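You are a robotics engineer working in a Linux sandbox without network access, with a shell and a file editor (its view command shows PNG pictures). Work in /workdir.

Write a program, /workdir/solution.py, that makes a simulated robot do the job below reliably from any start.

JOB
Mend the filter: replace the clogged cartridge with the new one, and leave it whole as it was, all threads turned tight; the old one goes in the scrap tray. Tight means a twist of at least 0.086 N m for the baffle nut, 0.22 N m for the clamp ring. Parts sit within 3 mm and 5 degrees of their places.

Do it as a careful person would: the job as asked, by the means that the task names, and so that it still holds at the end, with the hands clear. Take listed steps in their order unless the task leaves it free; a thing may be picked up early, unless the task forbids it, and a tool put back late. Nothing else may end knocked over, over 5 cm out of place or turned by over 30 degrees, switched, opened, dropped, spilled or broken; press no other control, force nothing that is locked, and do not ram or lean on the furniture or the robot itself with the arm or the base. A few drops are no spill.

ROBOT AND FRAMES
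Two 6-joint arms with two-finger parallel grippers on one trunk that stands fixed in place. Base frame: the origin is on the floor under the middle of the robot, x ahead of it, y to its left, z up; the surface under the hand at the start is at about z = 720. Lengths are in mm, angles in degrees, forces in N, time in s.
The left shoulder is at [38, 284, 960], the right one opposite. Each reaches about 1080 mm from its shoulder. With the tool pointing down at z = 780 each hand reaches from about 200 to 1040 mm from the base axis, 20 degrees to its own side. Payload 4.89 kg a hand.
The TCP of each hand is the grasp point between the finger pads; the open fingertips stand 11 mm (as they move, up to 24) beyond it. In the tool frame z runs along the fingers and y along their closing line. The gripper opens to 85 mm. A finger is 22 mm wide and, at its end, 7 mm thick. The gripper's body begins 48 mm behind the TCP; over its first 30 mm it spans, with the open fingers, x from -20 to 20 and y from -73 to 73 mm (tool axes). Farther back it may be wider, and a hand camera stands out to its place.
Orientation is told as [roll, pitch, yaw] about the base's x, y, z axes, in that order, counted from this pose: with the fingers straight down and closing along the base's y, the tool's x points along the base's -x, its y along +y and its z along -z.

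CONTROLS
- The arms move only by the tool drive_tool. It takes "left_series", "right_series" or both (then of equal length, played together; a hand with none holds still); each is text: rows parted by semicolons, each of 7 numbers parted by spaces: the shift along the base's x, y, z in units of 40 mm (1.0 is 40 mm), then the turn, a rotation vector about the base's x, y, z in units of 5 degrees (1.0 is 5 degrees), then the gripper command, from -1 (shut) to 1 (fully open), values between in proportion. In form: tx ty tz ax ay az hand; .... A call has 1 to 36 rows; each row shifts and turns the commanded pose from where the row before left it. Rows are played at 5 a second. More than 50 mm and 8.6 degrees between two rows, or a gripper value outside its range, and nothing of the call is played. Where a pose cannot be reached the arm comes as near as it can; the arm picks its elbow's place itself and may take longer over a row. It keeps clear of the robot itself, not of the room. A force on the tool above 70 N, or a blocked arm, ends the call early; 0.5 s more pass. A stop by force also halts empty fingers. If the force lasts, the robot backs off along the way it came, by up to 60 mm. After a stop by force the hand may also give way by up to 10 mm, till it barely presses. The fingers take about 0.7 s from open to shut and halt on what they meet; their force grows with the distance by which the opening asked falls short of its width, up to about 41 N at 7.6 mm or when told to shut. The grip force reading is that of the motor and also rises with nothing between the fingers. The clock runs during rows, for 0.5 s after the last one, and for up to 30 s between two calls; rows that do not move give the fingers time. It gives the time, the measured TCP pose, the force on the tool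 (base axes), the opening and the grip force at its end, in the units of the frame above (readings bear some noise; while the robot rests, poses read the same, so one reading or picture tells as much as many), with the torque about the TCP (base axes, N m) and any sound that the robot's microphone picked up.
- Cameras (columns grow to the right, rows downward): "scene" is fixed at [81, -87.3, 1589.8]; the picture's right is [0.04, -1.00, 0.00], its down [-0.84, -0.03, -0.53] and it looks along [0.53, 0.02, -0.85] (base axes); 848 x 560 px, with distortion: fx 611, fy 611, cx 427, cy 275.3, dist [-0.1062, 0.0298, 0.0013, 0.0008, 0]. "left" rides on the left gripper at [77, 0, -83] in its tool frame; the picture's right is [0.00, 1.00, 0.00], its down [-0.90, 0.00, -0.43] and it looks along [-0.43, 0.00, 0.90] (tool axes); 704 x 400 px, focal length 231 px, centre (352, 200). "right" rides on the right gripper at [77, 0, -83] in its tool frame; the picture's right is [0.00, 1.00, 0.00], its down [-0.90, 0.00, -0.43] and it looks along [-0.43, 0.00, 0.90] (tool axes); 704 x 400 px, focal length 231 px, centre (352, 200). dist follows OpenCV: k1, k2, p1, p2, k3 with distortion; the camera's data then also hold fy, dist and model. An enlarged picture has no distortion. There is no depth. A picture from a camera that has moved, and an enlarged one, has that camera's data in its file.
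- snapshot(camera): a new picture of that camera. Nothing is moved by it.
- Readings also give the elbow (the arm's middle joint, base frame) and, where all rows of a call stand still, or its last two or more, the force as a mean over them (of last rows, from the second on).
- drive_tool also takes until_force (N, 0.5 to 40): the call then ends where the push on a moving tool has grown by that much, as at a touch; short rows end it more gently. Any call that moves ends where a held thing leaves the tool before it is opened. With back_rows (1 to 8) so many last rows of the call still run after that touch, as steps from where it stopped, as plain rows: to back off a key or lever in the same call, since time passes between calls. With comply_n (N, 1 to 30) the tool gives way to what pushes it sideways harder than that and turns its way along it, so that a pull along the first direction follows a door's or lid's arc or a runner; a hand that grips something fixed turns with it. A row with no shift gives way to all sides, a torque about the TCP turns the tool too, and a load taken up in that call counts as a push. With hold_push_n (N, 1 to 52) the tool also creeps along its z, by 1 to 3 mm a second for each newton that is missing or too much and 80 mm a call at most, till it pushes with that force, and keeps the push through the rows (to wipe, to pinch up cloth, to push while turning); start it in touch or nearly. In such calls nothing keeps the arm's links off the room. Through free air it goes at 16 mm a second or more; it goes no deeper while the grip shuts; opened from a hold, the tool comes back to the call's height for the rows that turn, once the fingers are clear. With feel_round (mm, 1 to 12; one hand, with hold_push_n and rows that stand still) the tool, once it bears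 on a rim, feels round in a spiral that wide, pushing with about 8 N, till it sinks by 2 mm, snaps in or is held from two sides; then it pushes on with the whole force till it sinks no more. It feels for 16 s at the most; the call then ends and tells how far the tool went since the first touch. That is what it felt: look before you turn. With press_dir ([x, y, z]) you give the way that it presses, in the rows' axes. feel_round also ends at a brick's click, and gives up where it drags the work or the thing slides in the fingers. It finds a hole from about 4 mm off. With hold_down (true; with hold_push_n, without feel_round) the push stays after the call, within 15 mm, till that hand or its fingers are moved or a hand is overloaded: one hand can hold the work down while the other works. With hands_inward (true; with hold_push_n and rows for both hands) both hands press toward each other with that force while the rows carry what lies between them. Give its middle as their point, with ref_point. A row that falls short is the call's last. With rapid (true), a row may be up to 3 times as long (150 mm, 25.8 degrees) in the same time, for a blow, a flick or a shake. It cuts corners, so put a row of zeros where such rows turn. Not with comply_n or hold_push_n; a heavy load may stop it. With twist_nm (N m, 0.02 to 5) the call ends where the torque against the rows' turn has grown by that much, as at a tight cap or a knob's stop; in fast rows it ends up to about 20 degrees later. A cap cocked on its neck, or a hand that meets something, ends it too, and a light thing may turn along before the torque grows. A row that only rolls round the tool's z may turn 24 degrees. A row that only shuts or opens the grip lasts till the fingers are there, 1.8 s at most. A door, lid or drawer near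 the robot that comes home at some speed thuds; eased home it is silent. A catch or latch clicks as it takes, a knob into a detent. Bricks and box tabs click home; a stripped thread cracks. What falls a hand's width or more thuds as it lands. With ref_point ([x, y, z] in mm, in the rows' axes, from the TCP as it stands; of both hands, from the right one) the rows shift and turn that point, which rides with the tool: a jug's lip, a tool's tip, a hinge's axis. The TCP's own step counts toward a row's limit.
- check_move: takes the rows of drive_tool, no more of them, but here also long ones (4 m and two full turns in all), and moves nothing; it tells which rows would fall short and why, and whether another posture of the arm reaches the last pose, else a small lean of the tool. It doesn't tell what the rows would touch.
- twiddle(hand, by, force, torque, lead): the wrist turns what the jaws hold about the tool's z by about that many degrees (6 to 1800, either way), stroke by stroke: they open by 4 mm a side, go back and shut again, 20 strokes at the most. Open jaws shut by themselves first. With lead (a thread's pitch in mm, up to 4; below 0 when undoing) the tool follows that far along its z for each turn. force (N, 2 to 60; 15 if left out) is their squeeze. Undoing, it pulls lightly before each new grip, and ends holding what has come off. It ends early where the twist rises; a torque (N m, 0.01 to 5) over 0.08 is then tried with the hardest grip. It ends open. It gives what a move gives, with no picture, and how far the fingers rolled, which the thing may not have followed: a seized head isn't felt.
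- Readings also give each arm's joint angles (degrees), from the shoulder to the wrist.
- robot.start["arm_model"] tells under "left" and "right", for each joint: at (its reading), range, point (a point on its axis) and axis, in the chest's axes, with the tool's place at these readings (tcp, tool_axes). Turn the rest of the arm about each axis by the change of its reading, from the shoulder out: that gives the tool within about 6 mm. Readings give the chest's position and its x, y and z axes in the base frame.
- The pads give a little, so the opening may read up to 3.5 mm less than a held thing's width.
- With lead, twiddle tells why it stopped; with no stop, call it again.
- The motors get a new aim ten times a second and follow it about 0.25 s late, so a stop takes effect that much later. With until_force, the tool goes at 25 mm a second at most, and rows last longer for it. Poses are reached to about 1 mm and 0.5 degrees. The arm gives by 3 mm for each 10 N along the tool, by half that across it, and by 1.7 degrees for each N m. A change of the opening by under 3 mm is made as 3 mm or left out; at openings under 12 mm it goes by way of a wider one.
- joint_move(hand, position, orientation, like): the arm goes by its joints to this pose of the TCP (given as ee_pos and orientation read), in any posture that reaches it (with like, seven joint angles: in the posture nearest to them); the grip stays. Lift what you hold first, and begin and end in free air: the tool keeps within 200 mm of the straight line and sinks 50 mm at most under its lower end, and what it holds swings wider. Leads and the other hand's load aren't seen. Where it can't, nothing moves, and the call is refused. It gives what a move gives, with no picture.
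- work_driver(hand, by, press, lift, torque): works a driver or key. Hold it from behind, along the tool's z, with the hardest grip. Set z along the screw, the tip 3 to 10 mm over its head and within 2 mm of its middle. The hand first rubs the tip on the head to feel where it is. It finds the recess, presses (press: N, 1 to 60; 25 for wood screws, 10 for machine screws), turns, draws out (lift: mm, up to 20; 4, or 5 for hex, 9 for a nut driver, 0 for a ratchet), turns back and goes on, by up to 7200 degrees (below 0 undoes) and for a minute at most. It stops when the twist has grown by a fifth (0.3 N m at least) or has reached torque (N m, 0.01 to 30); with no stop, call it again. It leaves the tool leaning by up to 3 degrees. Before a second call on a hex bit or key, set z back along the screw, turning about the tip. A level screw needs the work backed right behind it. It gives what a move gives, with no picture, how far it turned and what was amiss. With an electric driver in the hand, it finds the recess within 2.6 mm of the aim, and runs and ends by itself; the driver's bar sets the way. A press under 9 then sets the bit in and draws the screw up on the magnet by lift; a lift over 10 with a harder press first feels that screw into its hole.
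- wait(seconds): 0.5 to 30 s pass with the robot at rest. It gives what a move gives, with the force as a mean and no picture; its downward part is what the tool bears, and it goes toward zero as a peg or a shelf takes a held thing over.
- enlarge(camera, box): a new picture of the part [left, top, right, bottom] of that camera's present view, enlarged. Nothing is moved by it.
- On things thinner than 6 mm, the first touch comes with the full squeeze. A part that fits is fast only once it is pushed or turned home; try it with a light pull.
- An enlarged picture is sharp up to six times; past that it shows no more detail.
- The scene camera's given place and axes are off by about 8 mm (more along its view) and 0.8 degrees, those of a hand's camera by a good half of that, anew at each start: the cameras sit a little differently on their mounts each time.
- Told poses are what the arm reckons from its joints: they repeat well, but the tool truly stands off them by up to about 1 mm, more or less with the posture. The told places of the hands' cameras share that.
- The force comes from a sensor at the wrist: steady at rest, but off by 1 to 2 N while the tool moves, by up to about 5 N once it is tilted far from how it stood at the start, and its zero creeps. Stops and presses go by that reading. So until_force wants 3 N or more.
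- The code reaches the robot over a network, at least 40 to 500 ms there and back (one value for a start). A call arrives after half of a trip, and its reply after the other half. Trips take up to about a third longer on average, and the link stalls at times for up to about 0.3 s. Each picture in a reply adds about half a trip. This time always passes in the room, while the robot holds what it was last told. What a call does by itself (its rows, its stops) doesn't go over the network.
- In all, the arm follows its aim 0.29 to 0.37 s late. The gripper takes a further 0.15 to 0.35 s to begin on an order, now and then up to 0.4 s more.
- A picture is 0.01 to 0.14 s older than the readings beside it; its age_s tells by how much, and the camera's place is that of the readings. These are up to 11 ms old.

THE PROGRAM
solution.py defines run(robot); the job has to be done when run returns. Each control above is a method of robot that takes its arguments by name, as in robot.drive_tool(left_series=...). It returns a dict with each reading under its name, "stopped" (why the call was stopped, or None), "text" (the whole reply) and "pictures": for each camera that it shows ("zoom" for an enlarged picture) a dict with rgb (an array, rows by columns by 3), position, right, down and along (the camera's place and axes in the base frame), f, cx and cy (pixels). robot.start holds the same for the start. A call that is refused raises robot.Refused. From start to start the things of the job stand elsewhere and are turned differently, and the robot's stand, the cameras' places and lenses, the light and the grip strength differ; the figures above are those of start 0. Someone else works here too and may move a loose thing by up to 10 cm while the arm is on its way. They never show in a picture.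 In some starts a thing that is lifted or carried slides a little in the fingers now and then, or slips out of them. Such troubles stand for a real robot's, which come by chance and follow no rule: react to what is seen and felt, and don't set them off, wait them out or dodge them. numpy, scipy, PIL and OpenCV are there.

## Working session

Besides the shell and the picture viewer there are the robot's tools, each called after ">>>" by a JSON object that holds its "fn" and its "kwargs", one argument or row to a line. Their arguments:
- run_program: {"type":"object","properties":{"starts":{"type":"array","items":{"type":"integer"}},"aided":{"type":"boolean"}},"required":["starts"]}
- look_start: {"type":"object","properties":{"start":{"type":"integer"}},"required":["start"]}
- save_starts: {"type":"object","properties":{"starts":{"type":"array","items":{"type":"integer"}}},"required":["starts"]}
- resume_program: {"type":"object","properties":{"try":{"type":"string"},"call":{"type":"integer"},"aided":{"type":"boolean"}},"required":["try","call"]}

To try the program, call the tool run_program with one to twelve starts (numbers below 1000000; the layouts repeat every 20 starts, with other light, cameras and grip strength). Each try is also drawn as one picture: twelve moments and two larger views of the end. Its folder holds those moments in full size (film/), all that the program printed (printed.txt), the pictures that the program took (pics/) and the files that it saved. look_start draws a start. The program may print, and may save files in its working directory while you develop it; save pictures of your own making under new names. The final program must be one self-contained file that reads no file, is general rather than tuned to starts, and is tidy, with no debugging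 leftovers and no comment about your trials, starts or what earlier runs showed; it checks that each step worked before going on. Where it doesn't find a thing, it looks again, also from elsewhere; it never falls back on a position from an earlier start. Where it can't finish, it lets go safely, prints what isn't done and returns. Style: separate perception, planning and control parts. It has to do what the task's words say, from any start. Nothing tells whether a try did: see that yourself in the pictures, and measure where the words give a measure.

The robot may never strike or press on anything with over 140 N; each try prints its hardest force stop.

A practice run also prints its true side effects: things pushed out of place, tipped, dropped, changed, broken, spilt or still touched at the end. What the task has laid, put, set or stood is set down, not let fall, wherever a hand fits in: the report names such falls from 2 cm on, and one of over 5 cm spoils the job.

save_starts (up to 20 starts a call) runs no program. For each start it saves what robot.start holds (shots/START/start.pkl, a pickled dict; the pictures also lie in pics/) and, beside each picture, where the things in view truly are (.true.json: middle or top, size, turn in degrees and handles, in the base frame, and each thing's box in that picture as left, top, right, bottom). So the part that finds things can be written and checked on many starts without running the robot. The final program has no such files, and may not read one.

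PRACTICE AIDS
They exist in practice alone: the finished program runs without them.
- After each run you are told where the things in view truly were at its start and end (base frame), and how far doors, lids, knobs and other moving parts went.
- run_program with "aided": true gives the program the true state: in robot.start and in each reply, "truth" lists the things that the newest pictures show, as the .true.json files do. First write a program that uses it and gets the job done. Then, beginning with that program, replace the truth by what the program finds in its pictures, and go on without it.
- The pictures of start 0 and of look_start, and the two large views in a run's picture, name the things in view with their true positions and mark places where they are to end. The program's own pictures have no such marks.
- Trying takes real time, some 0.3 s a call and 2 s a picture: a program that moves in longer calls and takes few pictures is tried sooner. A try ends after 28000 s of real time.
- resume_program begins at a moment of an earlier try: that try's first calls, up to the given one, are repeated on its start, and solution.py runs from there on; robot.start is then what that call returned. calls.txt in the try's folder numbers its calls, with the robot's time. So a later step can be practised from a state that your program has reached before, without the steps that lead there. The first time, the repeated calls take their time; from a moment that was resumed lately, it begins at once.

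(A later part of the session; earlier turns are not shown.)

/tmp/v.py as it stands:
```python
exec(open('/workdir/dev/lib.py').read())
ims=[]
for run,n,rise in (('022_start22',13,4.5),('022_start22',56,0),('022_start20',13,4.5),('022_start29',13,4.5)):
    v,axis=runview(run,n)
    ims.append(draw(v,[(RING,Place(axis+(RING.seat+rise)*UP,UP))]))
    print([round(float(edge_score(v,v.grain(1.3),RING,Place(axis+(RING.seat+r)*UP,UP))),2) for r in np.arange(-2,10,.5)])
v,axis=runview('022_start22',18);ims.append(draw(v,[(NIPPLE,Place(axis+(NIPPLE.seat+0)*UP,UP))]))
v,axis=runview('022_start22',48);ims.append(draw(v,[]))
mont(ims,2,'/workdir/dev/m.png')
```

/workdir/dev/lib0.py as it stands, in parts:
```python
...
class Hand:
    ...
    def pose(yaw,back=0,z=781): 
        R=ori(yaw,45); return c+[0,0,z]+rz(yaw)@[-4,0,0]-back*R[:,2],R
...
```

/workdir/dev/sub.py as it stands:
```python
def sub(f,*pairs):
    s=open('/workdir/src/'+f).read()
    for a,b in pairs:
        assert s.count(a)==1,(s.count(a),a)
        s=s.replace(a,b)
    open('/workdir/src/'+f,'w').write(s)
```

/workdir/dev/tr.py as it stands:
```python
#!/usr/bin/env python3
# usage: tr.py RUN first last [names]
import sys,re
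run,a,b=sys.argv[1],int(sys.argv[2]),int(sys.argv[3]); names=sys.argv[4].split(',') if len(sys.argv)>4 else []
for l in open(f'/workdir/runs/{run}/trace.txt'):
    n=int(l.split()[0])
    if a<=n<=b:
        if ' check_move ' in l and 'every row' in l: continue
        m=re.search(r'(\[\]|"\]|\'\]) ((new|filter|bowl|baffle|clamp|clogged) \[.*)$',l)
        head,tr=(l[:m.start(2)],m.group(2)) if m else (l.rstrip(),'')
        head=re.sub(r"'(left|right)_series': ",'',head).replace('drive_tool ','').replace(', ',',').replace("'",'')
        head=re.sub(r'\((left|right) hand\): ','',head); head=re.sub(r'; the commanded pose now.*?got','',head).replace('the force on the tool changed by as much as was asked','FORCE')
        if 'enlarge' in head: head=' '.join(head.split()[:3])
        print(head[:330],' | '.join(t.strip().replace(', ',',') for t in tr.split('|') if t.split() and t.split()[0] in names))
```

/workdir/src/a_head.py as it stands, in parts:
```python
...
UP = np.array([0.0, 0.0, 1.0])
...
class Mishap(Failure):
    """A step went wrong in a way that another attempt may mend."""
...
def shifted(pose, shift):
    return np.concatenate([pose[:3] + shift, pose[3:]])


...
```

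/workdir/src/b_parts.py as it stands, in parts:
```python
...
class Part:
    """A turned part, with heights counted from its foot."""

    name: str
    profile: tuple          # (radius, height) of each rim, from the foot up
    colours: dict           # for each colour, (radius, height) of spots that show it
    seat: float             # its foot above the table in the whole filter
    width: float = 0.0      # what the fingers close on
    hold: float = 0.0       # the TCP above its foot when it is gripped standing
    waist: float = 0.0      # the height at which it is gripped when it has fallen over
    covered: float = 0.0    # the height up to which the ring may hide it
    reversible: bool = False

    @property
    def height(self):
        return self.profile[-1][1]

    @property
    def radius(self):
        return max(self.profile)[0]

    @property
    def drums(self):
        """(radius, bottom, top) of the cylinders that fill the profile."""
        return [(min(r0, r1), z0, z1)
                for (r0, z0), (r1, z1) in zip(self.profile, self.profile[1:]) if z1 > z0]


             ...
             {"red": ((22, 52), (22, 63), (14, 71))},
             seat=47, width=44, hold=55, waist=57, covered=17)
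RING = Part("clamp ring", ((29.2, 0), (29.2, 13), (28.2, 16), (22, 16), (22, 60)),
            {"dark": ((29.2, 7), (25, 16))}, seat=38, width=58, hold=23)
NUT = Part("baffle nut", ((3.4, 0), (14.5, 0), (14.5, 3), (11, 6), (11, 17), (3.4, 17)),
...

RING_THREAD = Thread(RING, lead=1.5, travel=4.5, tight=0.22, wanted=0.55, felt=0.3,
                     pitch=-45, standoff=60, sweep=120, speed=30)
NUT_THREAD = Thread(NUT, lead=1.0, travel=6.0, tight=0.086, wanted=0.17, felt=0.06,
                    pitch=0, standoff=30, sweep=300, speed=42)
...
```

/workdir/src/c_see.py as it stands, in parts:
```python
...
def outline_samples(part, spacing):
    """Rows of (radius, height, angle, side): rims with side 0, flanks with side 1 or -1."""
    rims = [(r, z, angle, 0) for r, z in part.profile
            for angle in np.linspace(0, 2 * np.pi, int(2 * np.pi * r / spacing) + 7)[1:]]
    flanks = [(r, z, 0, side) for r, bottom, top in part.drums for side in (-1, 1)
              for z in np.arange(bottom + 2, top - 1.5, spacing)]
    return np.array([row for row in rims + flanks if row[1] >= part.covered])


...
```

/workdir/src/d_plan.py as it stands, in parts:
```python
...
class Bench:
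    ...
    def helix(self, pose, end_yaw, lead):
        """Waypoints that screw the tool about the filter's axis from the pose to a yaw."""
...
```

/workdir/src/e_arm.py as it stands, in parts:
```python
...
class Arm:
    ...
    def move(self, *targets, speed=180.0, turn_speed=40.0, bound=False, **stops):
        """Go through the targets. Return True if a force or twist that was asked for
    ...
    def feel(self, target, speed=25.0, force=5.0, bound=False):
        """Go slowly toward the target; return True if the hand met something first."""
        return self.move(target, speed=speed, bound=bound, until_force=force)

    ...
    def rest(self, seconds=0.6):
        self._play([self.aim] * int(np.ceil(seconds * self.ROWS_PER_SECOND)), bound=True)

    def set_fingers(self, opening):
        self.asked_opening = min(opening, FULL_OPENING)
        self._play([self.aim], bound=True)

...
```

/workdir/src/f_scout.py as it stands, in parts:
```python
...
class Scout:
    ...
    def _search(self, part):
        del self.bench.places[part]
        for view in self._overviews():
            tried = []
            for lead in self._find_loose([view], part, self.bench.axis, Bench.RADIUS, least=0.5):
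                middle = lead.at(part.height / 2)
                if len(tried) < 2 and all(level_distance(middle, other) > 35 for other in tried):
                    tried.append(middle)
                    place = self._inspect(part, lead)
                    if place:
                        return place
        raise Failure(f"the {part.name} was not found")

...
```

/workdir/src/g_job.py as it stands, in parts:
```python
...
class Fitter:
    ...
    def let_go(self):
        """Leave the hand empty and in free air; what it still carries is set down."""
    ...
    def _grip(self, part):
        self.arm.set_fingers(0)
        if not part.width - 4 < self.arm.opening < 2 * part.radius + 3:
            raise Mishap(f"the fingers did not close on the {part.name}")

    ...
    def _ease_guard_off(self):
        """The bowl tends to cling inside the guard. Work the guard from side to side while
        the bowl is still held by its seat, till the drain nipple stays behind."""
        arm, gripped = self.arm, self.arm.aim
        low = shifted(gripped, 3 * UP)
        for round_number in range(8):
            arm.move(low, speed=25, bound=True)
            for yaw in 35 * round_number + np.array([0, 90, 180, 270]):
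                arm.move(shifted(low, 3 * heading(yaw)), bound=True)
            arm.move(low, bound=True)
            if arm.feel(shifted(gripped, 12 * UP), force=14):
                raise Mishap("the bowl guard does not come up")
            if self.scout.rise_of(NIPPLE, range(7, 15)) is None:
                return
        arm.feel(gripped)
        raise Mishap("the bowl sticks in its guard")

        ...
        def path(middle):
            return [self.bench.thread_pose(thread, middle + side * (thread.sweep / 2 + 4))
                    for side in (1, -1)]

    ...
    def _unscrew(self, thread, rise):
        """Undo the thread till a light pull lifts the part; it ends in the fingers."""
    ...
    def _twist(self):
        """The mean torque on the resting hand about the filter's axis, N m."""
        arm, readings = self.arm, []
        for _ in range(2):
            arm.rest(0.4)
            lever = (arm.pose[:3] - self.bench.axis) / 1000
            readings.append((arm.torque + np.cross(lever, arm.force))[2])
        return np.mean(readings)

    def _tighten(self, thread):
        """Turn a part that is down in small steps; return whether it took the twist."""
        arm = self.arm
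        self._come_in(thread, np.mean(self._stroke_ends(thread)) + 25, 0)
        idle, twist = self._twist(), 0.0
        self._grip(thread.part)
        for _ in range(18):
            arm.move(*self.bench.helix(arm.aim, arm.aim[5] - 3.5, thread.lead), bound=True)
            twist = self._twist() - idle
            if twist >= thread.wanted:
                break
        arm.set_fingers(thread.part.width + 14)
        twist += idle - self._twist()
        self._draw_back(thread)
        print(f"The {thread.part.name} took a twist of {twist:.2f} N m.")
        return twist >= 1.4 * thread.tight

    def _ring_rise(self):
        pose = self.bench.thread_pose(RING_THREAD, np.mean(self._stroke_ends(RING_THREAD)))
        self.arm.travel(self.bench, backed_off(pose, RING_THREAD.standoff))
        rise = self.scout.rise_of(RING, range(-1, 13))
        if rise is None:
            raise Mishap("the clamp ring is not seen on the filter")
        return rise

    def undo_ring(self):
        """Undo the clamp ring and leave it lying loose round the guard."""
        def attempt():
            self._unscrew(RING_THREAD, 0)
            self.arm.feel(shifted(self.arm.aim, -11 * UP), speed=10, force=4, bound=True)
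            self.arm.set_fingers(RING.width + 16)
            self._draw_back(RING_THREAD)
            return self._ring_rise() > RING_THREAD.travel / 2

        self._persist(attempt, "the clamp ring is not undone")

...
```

View /workdir/dev/m.png

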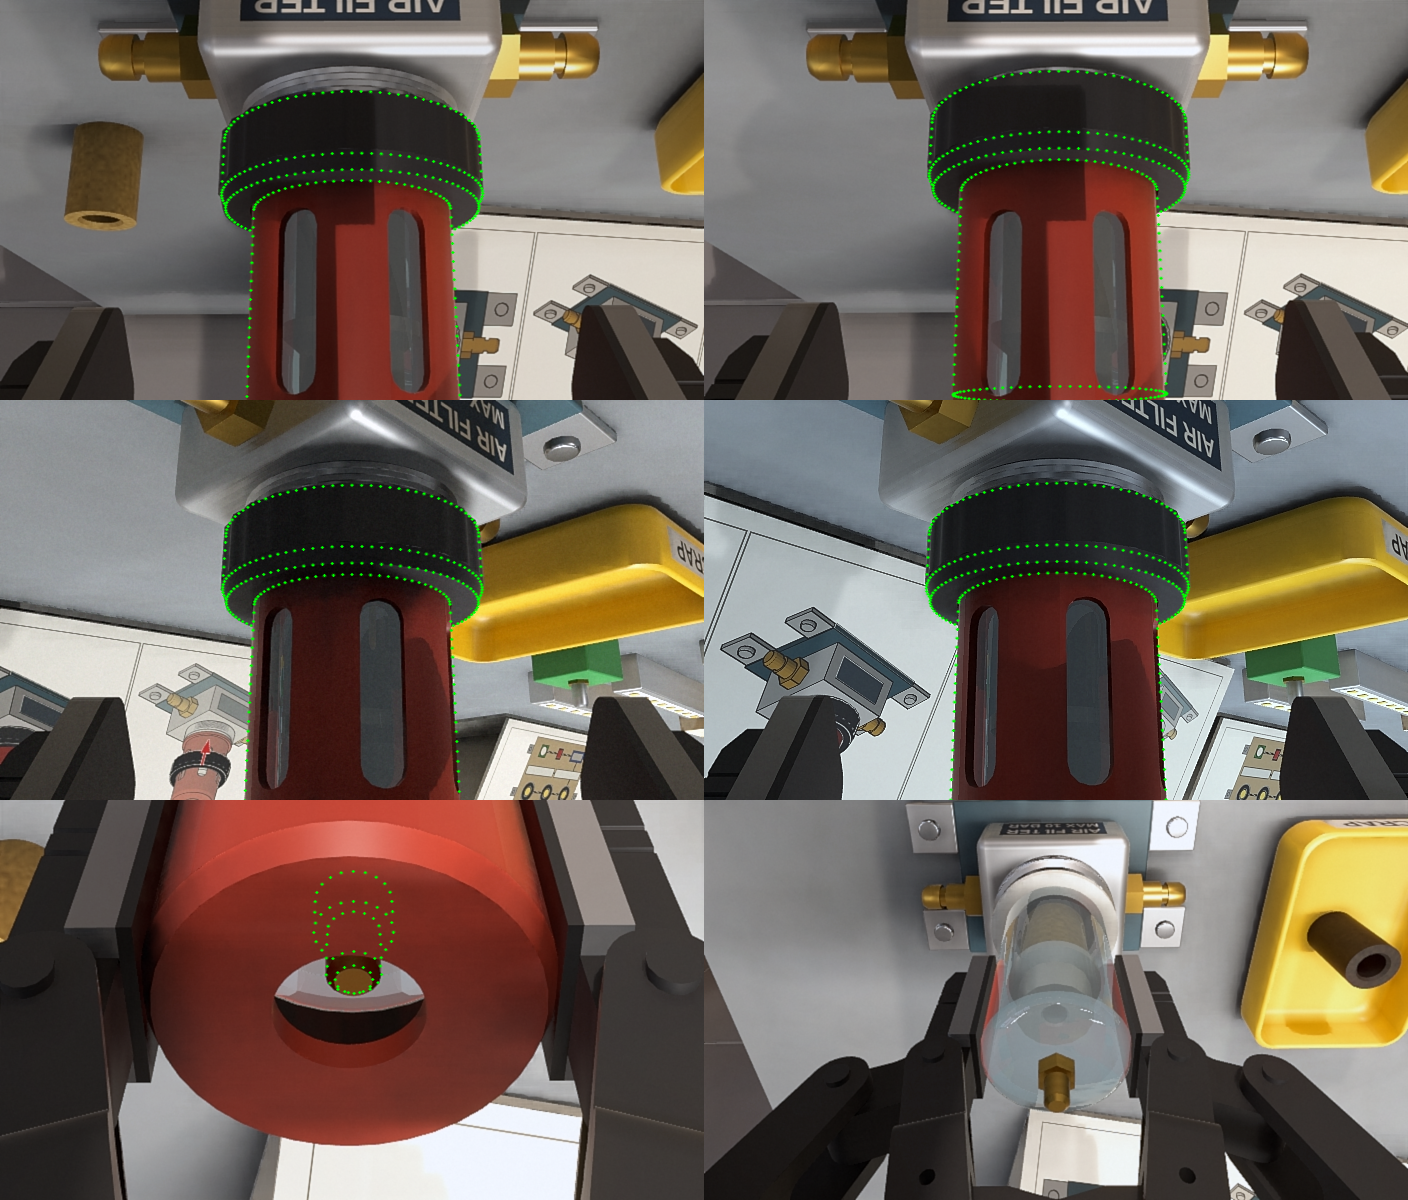

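```bash
cd /workdir && dev/tr.py 022_start22 450 462 clamp | cut -c1-200; echo ...; dev/tr.py 022_start22 506 547 clamp | cut -c1-200;  dev/tr.py 022_start22 50 58 clamp | cut -c1-200; dev/tr.py 022_start22 177 186 baffle | cut -c1-200; cat runs/022_start22/printed.txt
```

```text
451 824.0 {10} [[700.5,-39.4,827.1],[0.1,-45.1,59.6],[-0.7,0.4,1.4],[-0.15,0.03,-0.15],71.9,0.0] []  clamp [725,0,770] y-88 t0
452 827.4 {13,until_force: 8} [[723.1,-2.3,784.7],[0.2,-45.0,60.0],[-1.2,-0.1,2.3],[-0.18,0.01,-0.15],71.9,0.1] []  clamp [725,0,770] y-88 t0
453 829.5 {1} [[722.8,-2.2,784.9],[0.3,-45.0,60.0],[-3.0,2.5,4.5],[-0.19,0.11,-0.15],57.7,36.7] []  clamp [725,0,770] y-88 t0
454 831.0 {4,until_force: 3.5} [[722.8,-2.2,784.9],[0.3,-45.0,60.0],[-1.1,0.6,3.1],[-0.16,0.1,-0.11],57.7,37.1] ["stopped in row 4 FORCE"]  clamp [725,0,770] y-88 t0
455 836.6 {24,twist_nm: 0.3} [[722.6,3.4,784.5],[0.2,-45.0,-60.2],[1.6,1.7,0.1],[0.23,-0.13,0.19],57.7,37.1] []  clamp [725,0,770] y151 t0
456 838.6 {1} [[722.6,3.5,784.5],[0.2,-45.0,-60.2],[-1.3,-1.0,0.2],[0.17,-0.09,0.14],72.8,0.1] []  clamp [725,0,770] y151 t0
457 842.0 {12,rapid: True} [[721.7,-2.8,785.0],[-0.5,-45.2,60.1],[-1.5,0.7,1.6],[-0.18,-0.04,-0.22],72.8,0.0] []  clamp [725,0,770] y151 t0
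458 843.0 {1} [[722.0,-2.9,784.8],[-0.4,-45.2,59.9],[-1.4,0.8,1.6],[-0.19,-0.04,-0.23],72.8,0.0] []  clamp [725,0,770] y151 t0
459 845.2 {1} [[722.1,-3.2,784.8],[-0.3,-45.0,60.2],[-1.2,0.2,1.9],[-0.14,0.0,-0.22],58.3,36.7] []  clamp [725,0,770] y152 t0
460 846.5 {4,until_force: 3.5} [[722.1,-3.2,784.8],[-0.3,-45.0,60.2],[-0.9,0.6,2.8],[-0.15,0.03,-0.2],58.3,36.4] ["stopped in row 3 FORCE"]  clamp [725,0,770] y152 t0
461 852.1 {24,twist_nm: 0.3} [[722.0,4.8,784.5],[-0.1,-45.1,-60.3],[-0.5,-2.9,-0.6],[0.06,-0.06,0.08],58.3,36.8] []  clamp [725,0,769] y32 t0
462 853.7 {1} [[722.4,6.3,784.5],[0.0,-45.1,-60.3],[-1.0,-0.4,-0.3],[0.07,-0.06,0.07],72.5,0.1] []  clamp [725,0,769] y32 t0
...
506 949.5 {12,rapid: True} [[722.2,-2.1,781.7],[-0.8,-45.1,60.6],[-1.0,0.2,1.2],[-0.08,-0.01,-0.15],72.5,0.0] []  clamp [725,0,766] y31 t0
507 950.5 {1} [[722.6,-2.3,780.6],[0.2,-44.8,59.8],[-1.2,0.4,1.5],[-0.14,-0.02,-0.19],72.5,0.0] []  clamp [725,0,766] y31 t0
508 952.6 {1} [[722.6,-2.4,780.8],[0.2,-44.8,59.8],[-0.8,0.5,1.5],[-0.19,0.04,-0.21],58.0,36.8] []  clamp [725,0,766] y31 t0
509 953.6 {1,until_force: 3.5} [[722.6,-2.4,780.8],[0.2,-44.8,59.9],[-1.4,0.1,3.9],[-0.26,-0.1,-0.2],58.0,36.2] []  clamp [725,0,766] y31 t0
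510 960.0 {24,twist_nm: 0.3} [[722.4,3.8,780.1],[0.7,-44.9,-60.0],[3.1,2.0,0.4],[0.33,-0.22,0.33],58.0,35.7] []  clamp [725,0,766] y-89 t0
511 961.4 {1} [[722.2,3.5,779.6],[-0.1,-45.0,-59.9],[-1.4,-0.9,0.0],[0.15,-0.11,0.14],71.9,0.0] []  clamp [725,0,766] y-89 t0
512 964.6 {12,rapid: True} [[721.8,-3.9,782.0],[-0.7,-45.0,60.4],[-0.9,-0.3,1.1],[-0.03,-0.01,-0.13],71.9,0.0] []  clamp [725,0,766] y-89 t0
513 965.6 {1} [[723.5,-3.2,779.5],[0.7,-44.8,60.0],[-1.1,0.1,1.9],[-0.15,0.01,-0.15],71.9,0.0] []  clamp [725,0,766] y-89 t0
514 966.6 {1} [[722.4,-2.3,780.4],[0.4,-45.2,59.6],[-1.0,0.0,2.0],[-0.14,0.03,-0.16],71.9,0.0] []  clamp [725,0,766] y-89 t0
515 968.5 {1} [[722.6,-2.6,780.6],[0.4,-45.2,59.7],[-1.1,-0.4,2.3],[-0.21,0.14,-0.28],57.7,36.5] []  clamp [725,0,766] y-89 t0
516 969.5 {1,until_force: 3.5} [[722.6,-2.6,780.6],[0.4,-45.2,59.7],[-0.3,0.3,4.6],[0.06,0.11,-0.18],57.7,36.7] []  clamp [725,0,766] y-89 t0
517 971.0 {24,twist_nm: 0.3} [[721.9,-2.3,780.6],[0.3,-45.2,49.1],[-0.9,0.1,2.1],[-0.12,-0.08,-0.53],57.7,36.6] [stopped in row 3 the torque grew by the amount asked; the commanded pose is now the mea
518 972.5 {1} [[722.0,-2.4,780.6],[0.3,-45.2,49.7],[-1.1,-0.1,2.2],[-0.11,0.06,-0.14],72.8,0.0] []  clamp [725,0,766] y-99 t0
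519 974.3 {5} [[694.6,-34.5,823.3],[0.3,-45.2,49.7],[-1.5,-0.1,0.9],[-0.01,-0.06,-0.19],72.8,0.1] []  clamp [725,0,766] y-99 t0
521 977.4 {9} [[677.5,1.3,823.0],[0.1,-45.0,0.2],[-2.1,0.0,2.0],[0.09,0.04,-0.05],72.8,0.1] []  clamp [725,0,766] y-99 t0
522 977.4 enlarge clamp [725,0,766] y-99 t0
524 980.2 {6} [[681.8,-19.6,823.0],[-0.1,-44.9,25.3],[-2.2,0.3,1.5],[-0.02,-0.02,-0.18],72.8,0.1] []  clamp [725,0,766] y-99 t0
525 983.6 {13,until_force: 8} [[721.0,-1.2,779.3],[0.0,-44.9,25.2],[-2.6,-0.3,2.2],[-0.01,-0.02,-0.15],72.8,0.1] []  clamp [725,0,766] y-99 t0
526 984.8 {2} [[721.4,-0.6,779.6],[0.0,-44.9,25.2],[-1.9,-0.2,2.2],[-0.01,0.05,-0.12],72.8,0.1] []  clamp [725,0,766] y-99 t0
527 986.0 {2} [[721.4,-0.6,779.6],[0.0,-44.9,25.2],[-1.8,-0.3,2.0],[0.0,0.05,-0.11],72.8,0.1] []  clamp [725,0,766] y-99 t0
528 988.2 {1} [[721.3,-0.8,779.7],[-0.1,-44.9,25.2],[-1.7,1.4,2.5],[-0.32,-0.12,-0.01],57.7,36.4] []  clamp [725,0,766] y-99 t0
529 989.2 {1} [[721.3,-0.6,779.7],[-0.1,-44.9,22.3],[-2.7,-0.6,2.1],[-0.01,0.2,0.32],57.7,36.1] []  clamp [725,0,766] y-102 t0
530 990.3 {2} [[721.3,-0.6,779.7],[-0.1,-44.9,21.8],[-2.9,-1.7,2.3],[-0.58,-0.11,-0.43],57.7,36.3] []  clamp [725,0,766] y-102 t0
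531 991.5 {2} [[721.3,-0.6,779.6],[-0.2,-44.9,21.6],[1.1,-0.7,2.5],[0.77,0.44,0.29],57.7,37.2] []  clamp [725,0,766] y-103 t0
532 992.5 {1} [[721.2,-0.4,779.6],[-0.2,-44.9,19.3],[-1.9,-2.9,2.5],[-0.08,0.17,0.36],57.7,36.8] []  clamp [725,0,766] y-105 t0
533 993.8 {2} [[721.2,-0.4,779.6],[-0.2,-44.9,18.7],[-0.7,-0.4,2.3],[0.47,0.16,0.54],57.7,36.4] []  clamp [725,0,766] y-105 t0
534 994.9 {2} [[721.2,-0.4,779.6],[-0.2,-44.9,18.4],[-1.4,-0.1,2.5],[-0.78,-0.09,-0.37],57.7,37.1] []  clamp [725,0,766] y-106 t0
535 995.9 {1} [[721.2,-0.2,779.6],[-0.2,-44.8,16.0],[-1.1,-1.4,1.4],[0.02,0.05,0.59],57.7,37.0] []  clamp [725,0,766] y-108 t0
536 997.1 {2} [[721.1,-0.2,779.6],[-0.4,-44.8,15.4],[-0.5,-2.8,1.7],[0.77,0.25,0.49],57.7,36.6] []  clamp [725,0,766] y-108 t0
537 998.3 {2} [[721.1,-0.2,779.7],[-0.3,-44.8,15.1],[-3.7,-0.8,1.6],[-0.78,-0.1,-0.04],57.7,36.9] []  clamp [725,0,766] y-109 t0
538 999.3 {1} [[720.7,-0.0,779.8],[-0.3,-45.0,12.8],[-1.8,-3.4,1.9],[0.04,0.15,0.7],57.7,36.3] []  clamp [725,0,766] y-111 t0
539 1000.5 {2} [[720.7,0.1,779.9],[-0.4,-44.9,12.0],[-1.5,-2.3,1.3],[0.66,0.08,0.69],57.7,36.7] []  clamp [725,0,766] y-111 t0
540 1001.7 {2} [[720.7,0.1,779.8],[-0.3,-45.0,11.7],[-1.8,-3.4,2.0],[0.45,0.19,-0.27],57.7,36.3] []  clamp [725,0,766] y-112 t0
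541 1002.7 {1} [[720.7,0.2,779.7],[-0.3,-44.9,9.5],[-2.2,-3.0,1.9],[0.05,0.12,0.94],57.7,36.4] []  clamp [725,0,766] y-114 t0
542 1003.9 {2} [[720.7,0.3,779.7],[-0.4,-44.9,8.6],[-1.4,-1.5,1.3],[0.22,0.05,0.92],57.7,36.5] []  clamp [725,0,766] y-114 t0
543 1005.1 {2} [[720.8,0.3,779.7],[-0.3,-44.9,8.3],[0.2,-2.6,1.2],[0.78,0.01,0.31],57.7,37.0] []  clamp [725,0,766] y-114 t0
544 1006.6 {1} [[720.5,-0.0,780.2],[-0.3,-44.9,7.7],[-1.1,-0.1,1.6],[0.07,0.11,-0.06],72.8,0.0] []  clamp [725,0,766] y-114 t0
545 1007.8 {2} [[720.6,-0.1,780.2],[-0.3,-44.9,7.7],[-1.1,-0.1,1.6],[0.07,0.11,-0.06],72.8,0.0] []  clamp [725,0,766] y-114 t0
546 1009.0 {2} [[720.6,-0.1,780.2],[-0.3,-44.9,7.7],[-1.1,0.1,1.6],[0.05,0.1,-0.08],72.8,0.1] []  clamp [725,0,766] y-114 t0
547 1010.8 {5} [[678.8,-6.0,822.2],[-0.3,-44.9,7.7],[-1.8,0.1,1.6],[0.06,0.03,-0.1],72.8,0.0] []  clamp [725,0,766] y-114 t0
51 66.1 {18} [[701.6,40.7,823.0],[0.1,-45.0,-60.1],[-0.8,-0.8,-0.6],[0.09,-0.08,0.12],72.5,0.1] []  clamp [725,0,766] y-90 t0
52 69.3 {12,until_force: 8} [[722.9,4.5,780.7],[0.1,-44.9,-60.1],[-1.3,-0.9,-0.1],[0.14,-0.09,0.16],72.5,0.0] []  clamp [725,0,766] y-90 t0
53 71.3 {1} [[722.4,4.5,780.9],[-0.1,-44.9,-60.0],[-5.3,-4.0,0.6],[0.18,-0.14,0.12],58.0,36.6] []  clamp [725,0,766] y-90 t0
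54 75.9 {19} [[722.2,-2.6,781.4],[-0.2,-44.9,60.3],[3.1,-1.0,-4.4],[-0.25,-0.12,-0.21],58.0,36.2] []  clamp [725,0,766] y30 t0
55 78.3 {1} [[722.2,-2.6,781.4],[-0.3,-45.0,60.5],[-1.3,0.6,1.8],[-0.19,-0.02,-0.17],71.9,0.1] []  clamp [725,0,766] y30 t0
56 81.5 {12,rapid: True} [[722.4,4.6,780.5],[0.3,-45.1,-59.9],[-1.2,-0.7,0.0],[0.13,-0.08,0.13],71.9,0.1] []  clamp [725,0,766] y30 t0
57 83.7 {1} [[722.2,4.2,780.7],[0.1,-45.0,-60.3],[-0.2,-0.8,-0.4],[0.16,-0.01,0.1],58.3,36.9] []  clamp [725,0,766] y31 t0
58 87.7 {16} [[722.2,-2.6,781.0],[-0.5,-45.0,60.4],[2.8,-1.5,-3.4],[-0.39,-0.19,-0.11],58.3,36.1] []  clamp [725,0,767] y151 t0
177 291.5 {18} [[724.3,1.1,862.6],[0.0,-0.1,-127.7],[0.5,0.5,-0.3],[-0.05,0.07,0.01],35.1,0.1] []  baffle [725,0,812] y-90 t0
178 293.5 {6,until_force: 8} [[724.4,0.8,832.8],[0.0,0.0,-127.6],[0.0,-0.2,0.0],[0.04,0.0,-0.01],35.1,0.1] []  baffle [725,0,812] y-90 t0
179 295.1 {1} [[724.6,0.7,833.0],[0.0,0.0,-127.6],[0.3,-0.6,0.3],[0.04,-0.03,-0.02],21.5,36.7] []  baffle [725,0,812] y-90 t0
180 301.3 {27,rapid: True} [[724.6,0.8,833.8],[0.0,0.0,172.7],[0.7,-0.2,-3.6],[-0.02,-0.07,0.01],21.5,36.9] []  baffle [725,0,813] y-150 t0
181 303.2 {1} [[724.6,0.8,833.8],[0.0,0.0,172.7],[-0.2,-0.1,0.8],[0.02,-0.02,-0.01],35.7,0.1] []  baffle [725,0,813] y-150 t0
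182 309.1 {26,rapid: True} [[724.2,0.5,833.1],[-0.2,0.1,-127.6],[0.6,-0.1,-0.1],[0.01,0.09,-0.01],35.7,0.0] []  baffle [725,0,813] y-150 t0
183 310.1 {1} [[724.3,0.4,833.1],[0.3,0.0,-127.4],[0.2,-0.5,0.2],[0.08,0.03,-0.01],35.7,0.1] []  baffle [725,0,813] y-150 t0
184 311.1 {1} [[725.1,1.2,833.1],[0.3,0.0,-127.4],[0.1,-0.2,0.4],[0.04,0.02,0.0],35.7,0.1] []  baffle [725,0,813] y-150 t0
185 312.1 {1} [[724.1,0.7,834.2],[-0.2,0.1,-127.4],[-0.2,-0.6,-0.4],[0.1,-0.02,-0.01],35.7,0.1] []  baffle [725,0,813] y-150 t0
186 313.5 {1} [[724.4,0.4,834.3],[-0.1,0.1,-127.4],[1.2,-1.3,0.2],[0.06,-0.03,-0.03],21.5,37.0] []  baffle [725,0,813] y-150 t0
```

```bash
cd /workdir && cat dev/sub.py && cat > /tmp/p.py <<'EOF'
import sys;sys.path.insert(0,'/workdir/dev')
from sub import sub
sub('b_parts.py',
("    covered: float = 0.0    # the height up to which the ring may hide it\n","    shown: tuple = (0, 99)  # the heights between which its outline can be relied on\n"),
("waist=57, covered=17)","waist=57, shown=(17, 71))"),
('''RING = Part("clamp ring", ((29.2, 0), (29.2, 13), (28.2, 16), (22, 16), (22, 60)),
            {"dark": ((29.2, 7), (25, 16))}, seat=38, width=58, hold=23)''',
'''RING = Part("clamp ring", ((29.2, 0), (29, 15), (22, 16), (22, 60)),
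            {"dark": ((29.2, 7), (25, 16))}, seat=38, width=58, hold=23, shown=(0, 30))'''),
("wanted=0.55","wanted=0.48"),("wanted=0.17","wanted=0.16"))
sub('c_see.py',("if row[1] >= part.covered])","if part.shown[0] <= row[1] <= part.shown[1]])"))
sub('f_scout.py',("        del self.bench.places[part]\n",""))
sub('g_job.py',
('''            if arm.feel(shifted(gripped, 12 * UP), force=14):
                raise Mishap("the bowl guard does not come up")
''','''            if arm.feel(shifted(gripped, 12 * UP), force=12):
                arm.feel(gripped)
                self.let_go()
                self.undo_ring()
                raise Mishap("the clamp ring had caught in its thread")
'''),
('''        """The mean torque on the resting hand about the filter's axis, N m."""
        arm, readings = self.arm, []
        for _ in range(2):
            arm.rest(0.4)
            lever = (arm.pose[:3] - self.bench.axis) / 1000
            readings.append((arm.torque + np.cross(lever, arm.force))[2])
        return np.mean(readings)
''','''        """The torque on the hand about the filter's axis, N m."""
        lever = (self.arm.pose[:3] - self.bench.axis) / 1000
        return (self.arm.torque + np.cross(lever, self.arm.force))[2]
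'''),
('''        idle, twist = self._twist(), 0.0
        self._grip(thread.part)
        for _ in range(18):
            arm.move(*self.bench.helix(arm.aim, arm.aim[5] - 3.5, thread.lead), bound=True)
            twist = self._twist() - idle
            if twist >= thread.wanted:
                break
        arm.set_fingers(thread.part.width + 14)
        twist += idle - self._twist()
''','''        twists = [self._twist()]
        self._grip(thread.part)
        while len(twists) < 22 and np.mean(twists[-2:]) - twists[0] < thread.wanted:
            arm.move(*self.bench.helix(arm.aim, arm.aim[5] - 3, thread.lead), bound=True)
            twists.append(self._twist())
        arm.set_fingers(thread.part.width + 14)
        twist = np.mean(twists[-2:]) - self._twist()
'''),
('''        """Undo the clamp ring and leave it lying loose round the guard."""
        def attempt():
            self._unscrew(RING_THREAD, 0)
            self.arm.feel(shifted(self.arm.aim, -11 * UP), speed=10, force=4, bound=True)
            self.arm.set_fingers(RING.width + 16)
''','''        """Undo the clamp ring and leave it lying loose round the guard. Its last turn is
        anticlockwise, so that the thread does not take it again."""
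        arm = self.arm

        def attempt():
            self._unscrew(RING_THREAD, np.clip(self._ring_rise(), 0, RING_THREAD.travel))
            arm.move(*self.bench.helix(arm.aim, arm.aim[5] - 30, 0), bound=True)
            arm.feel(shifted(arm.aim, -11 * UP), speed=10, force=4, bound=True)
            arm.move(*self.bench.helix(arm.aim, arm.aim[5] + 30, lead=18), bound=True)
            arm.set_fingers(RING.width + 16)
'''))
EOF
python3 /tmp/p.py; python3 /tmp/v.py; sh dev/build.sh
```

```text
def sub(f,*pairs):
    s=open('/workdir/src/'+f).read()
    for a,b in pairs:
        assert s.count(a)==1,(s.count(a),a)
        s=s.replace(a,b)
    open('/workdir/src/'+f,'w').write(s)
[0.28, 0.28, 0.28, 0.29, 0.3, 0.33, 0.42, 0.48, 0.46, 0.42, 0.46, 0.54, 0.6, 0.61, 0.58, 0.53, 0.48, 0.39, 0.28, 0.25, 0.24, 0.22, 0.18, 0.16]
[0.45, 0.45, 0.51, 0.58, 0.62, 0.6, 0.57, 0.53, 0.49, 0.39, 0.34, 0.33, 0.31, 0.28, 0.22, 0.18, 0.15, 0.12, 0.12, 0.1, 0.07, 0.07, 0.1, 0.11]
[0.21, 0.2, 0.22, 0.25, 0.27, 0.32, 0.39, 0.44, 0.43, 0.39, 0.41, 0.5, 0.56, 0.56, 0.53, 0.48, 0.43, 0.36, 0.24, 0.17, 0.19, 0.21, 0.21, 0.19]
[0.25, 0.25, 0.24, 0.24, 0.26, 0.28, 0.36, 0.45, 0.47, 0.4, 0.41, 0.51, 0.59, 0.61, 0.58, 0.51, 0.47, 0.38, 0.26, 0.2, 0.22, 0.22, 0.18, 0.17]
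1525 solution.py
```

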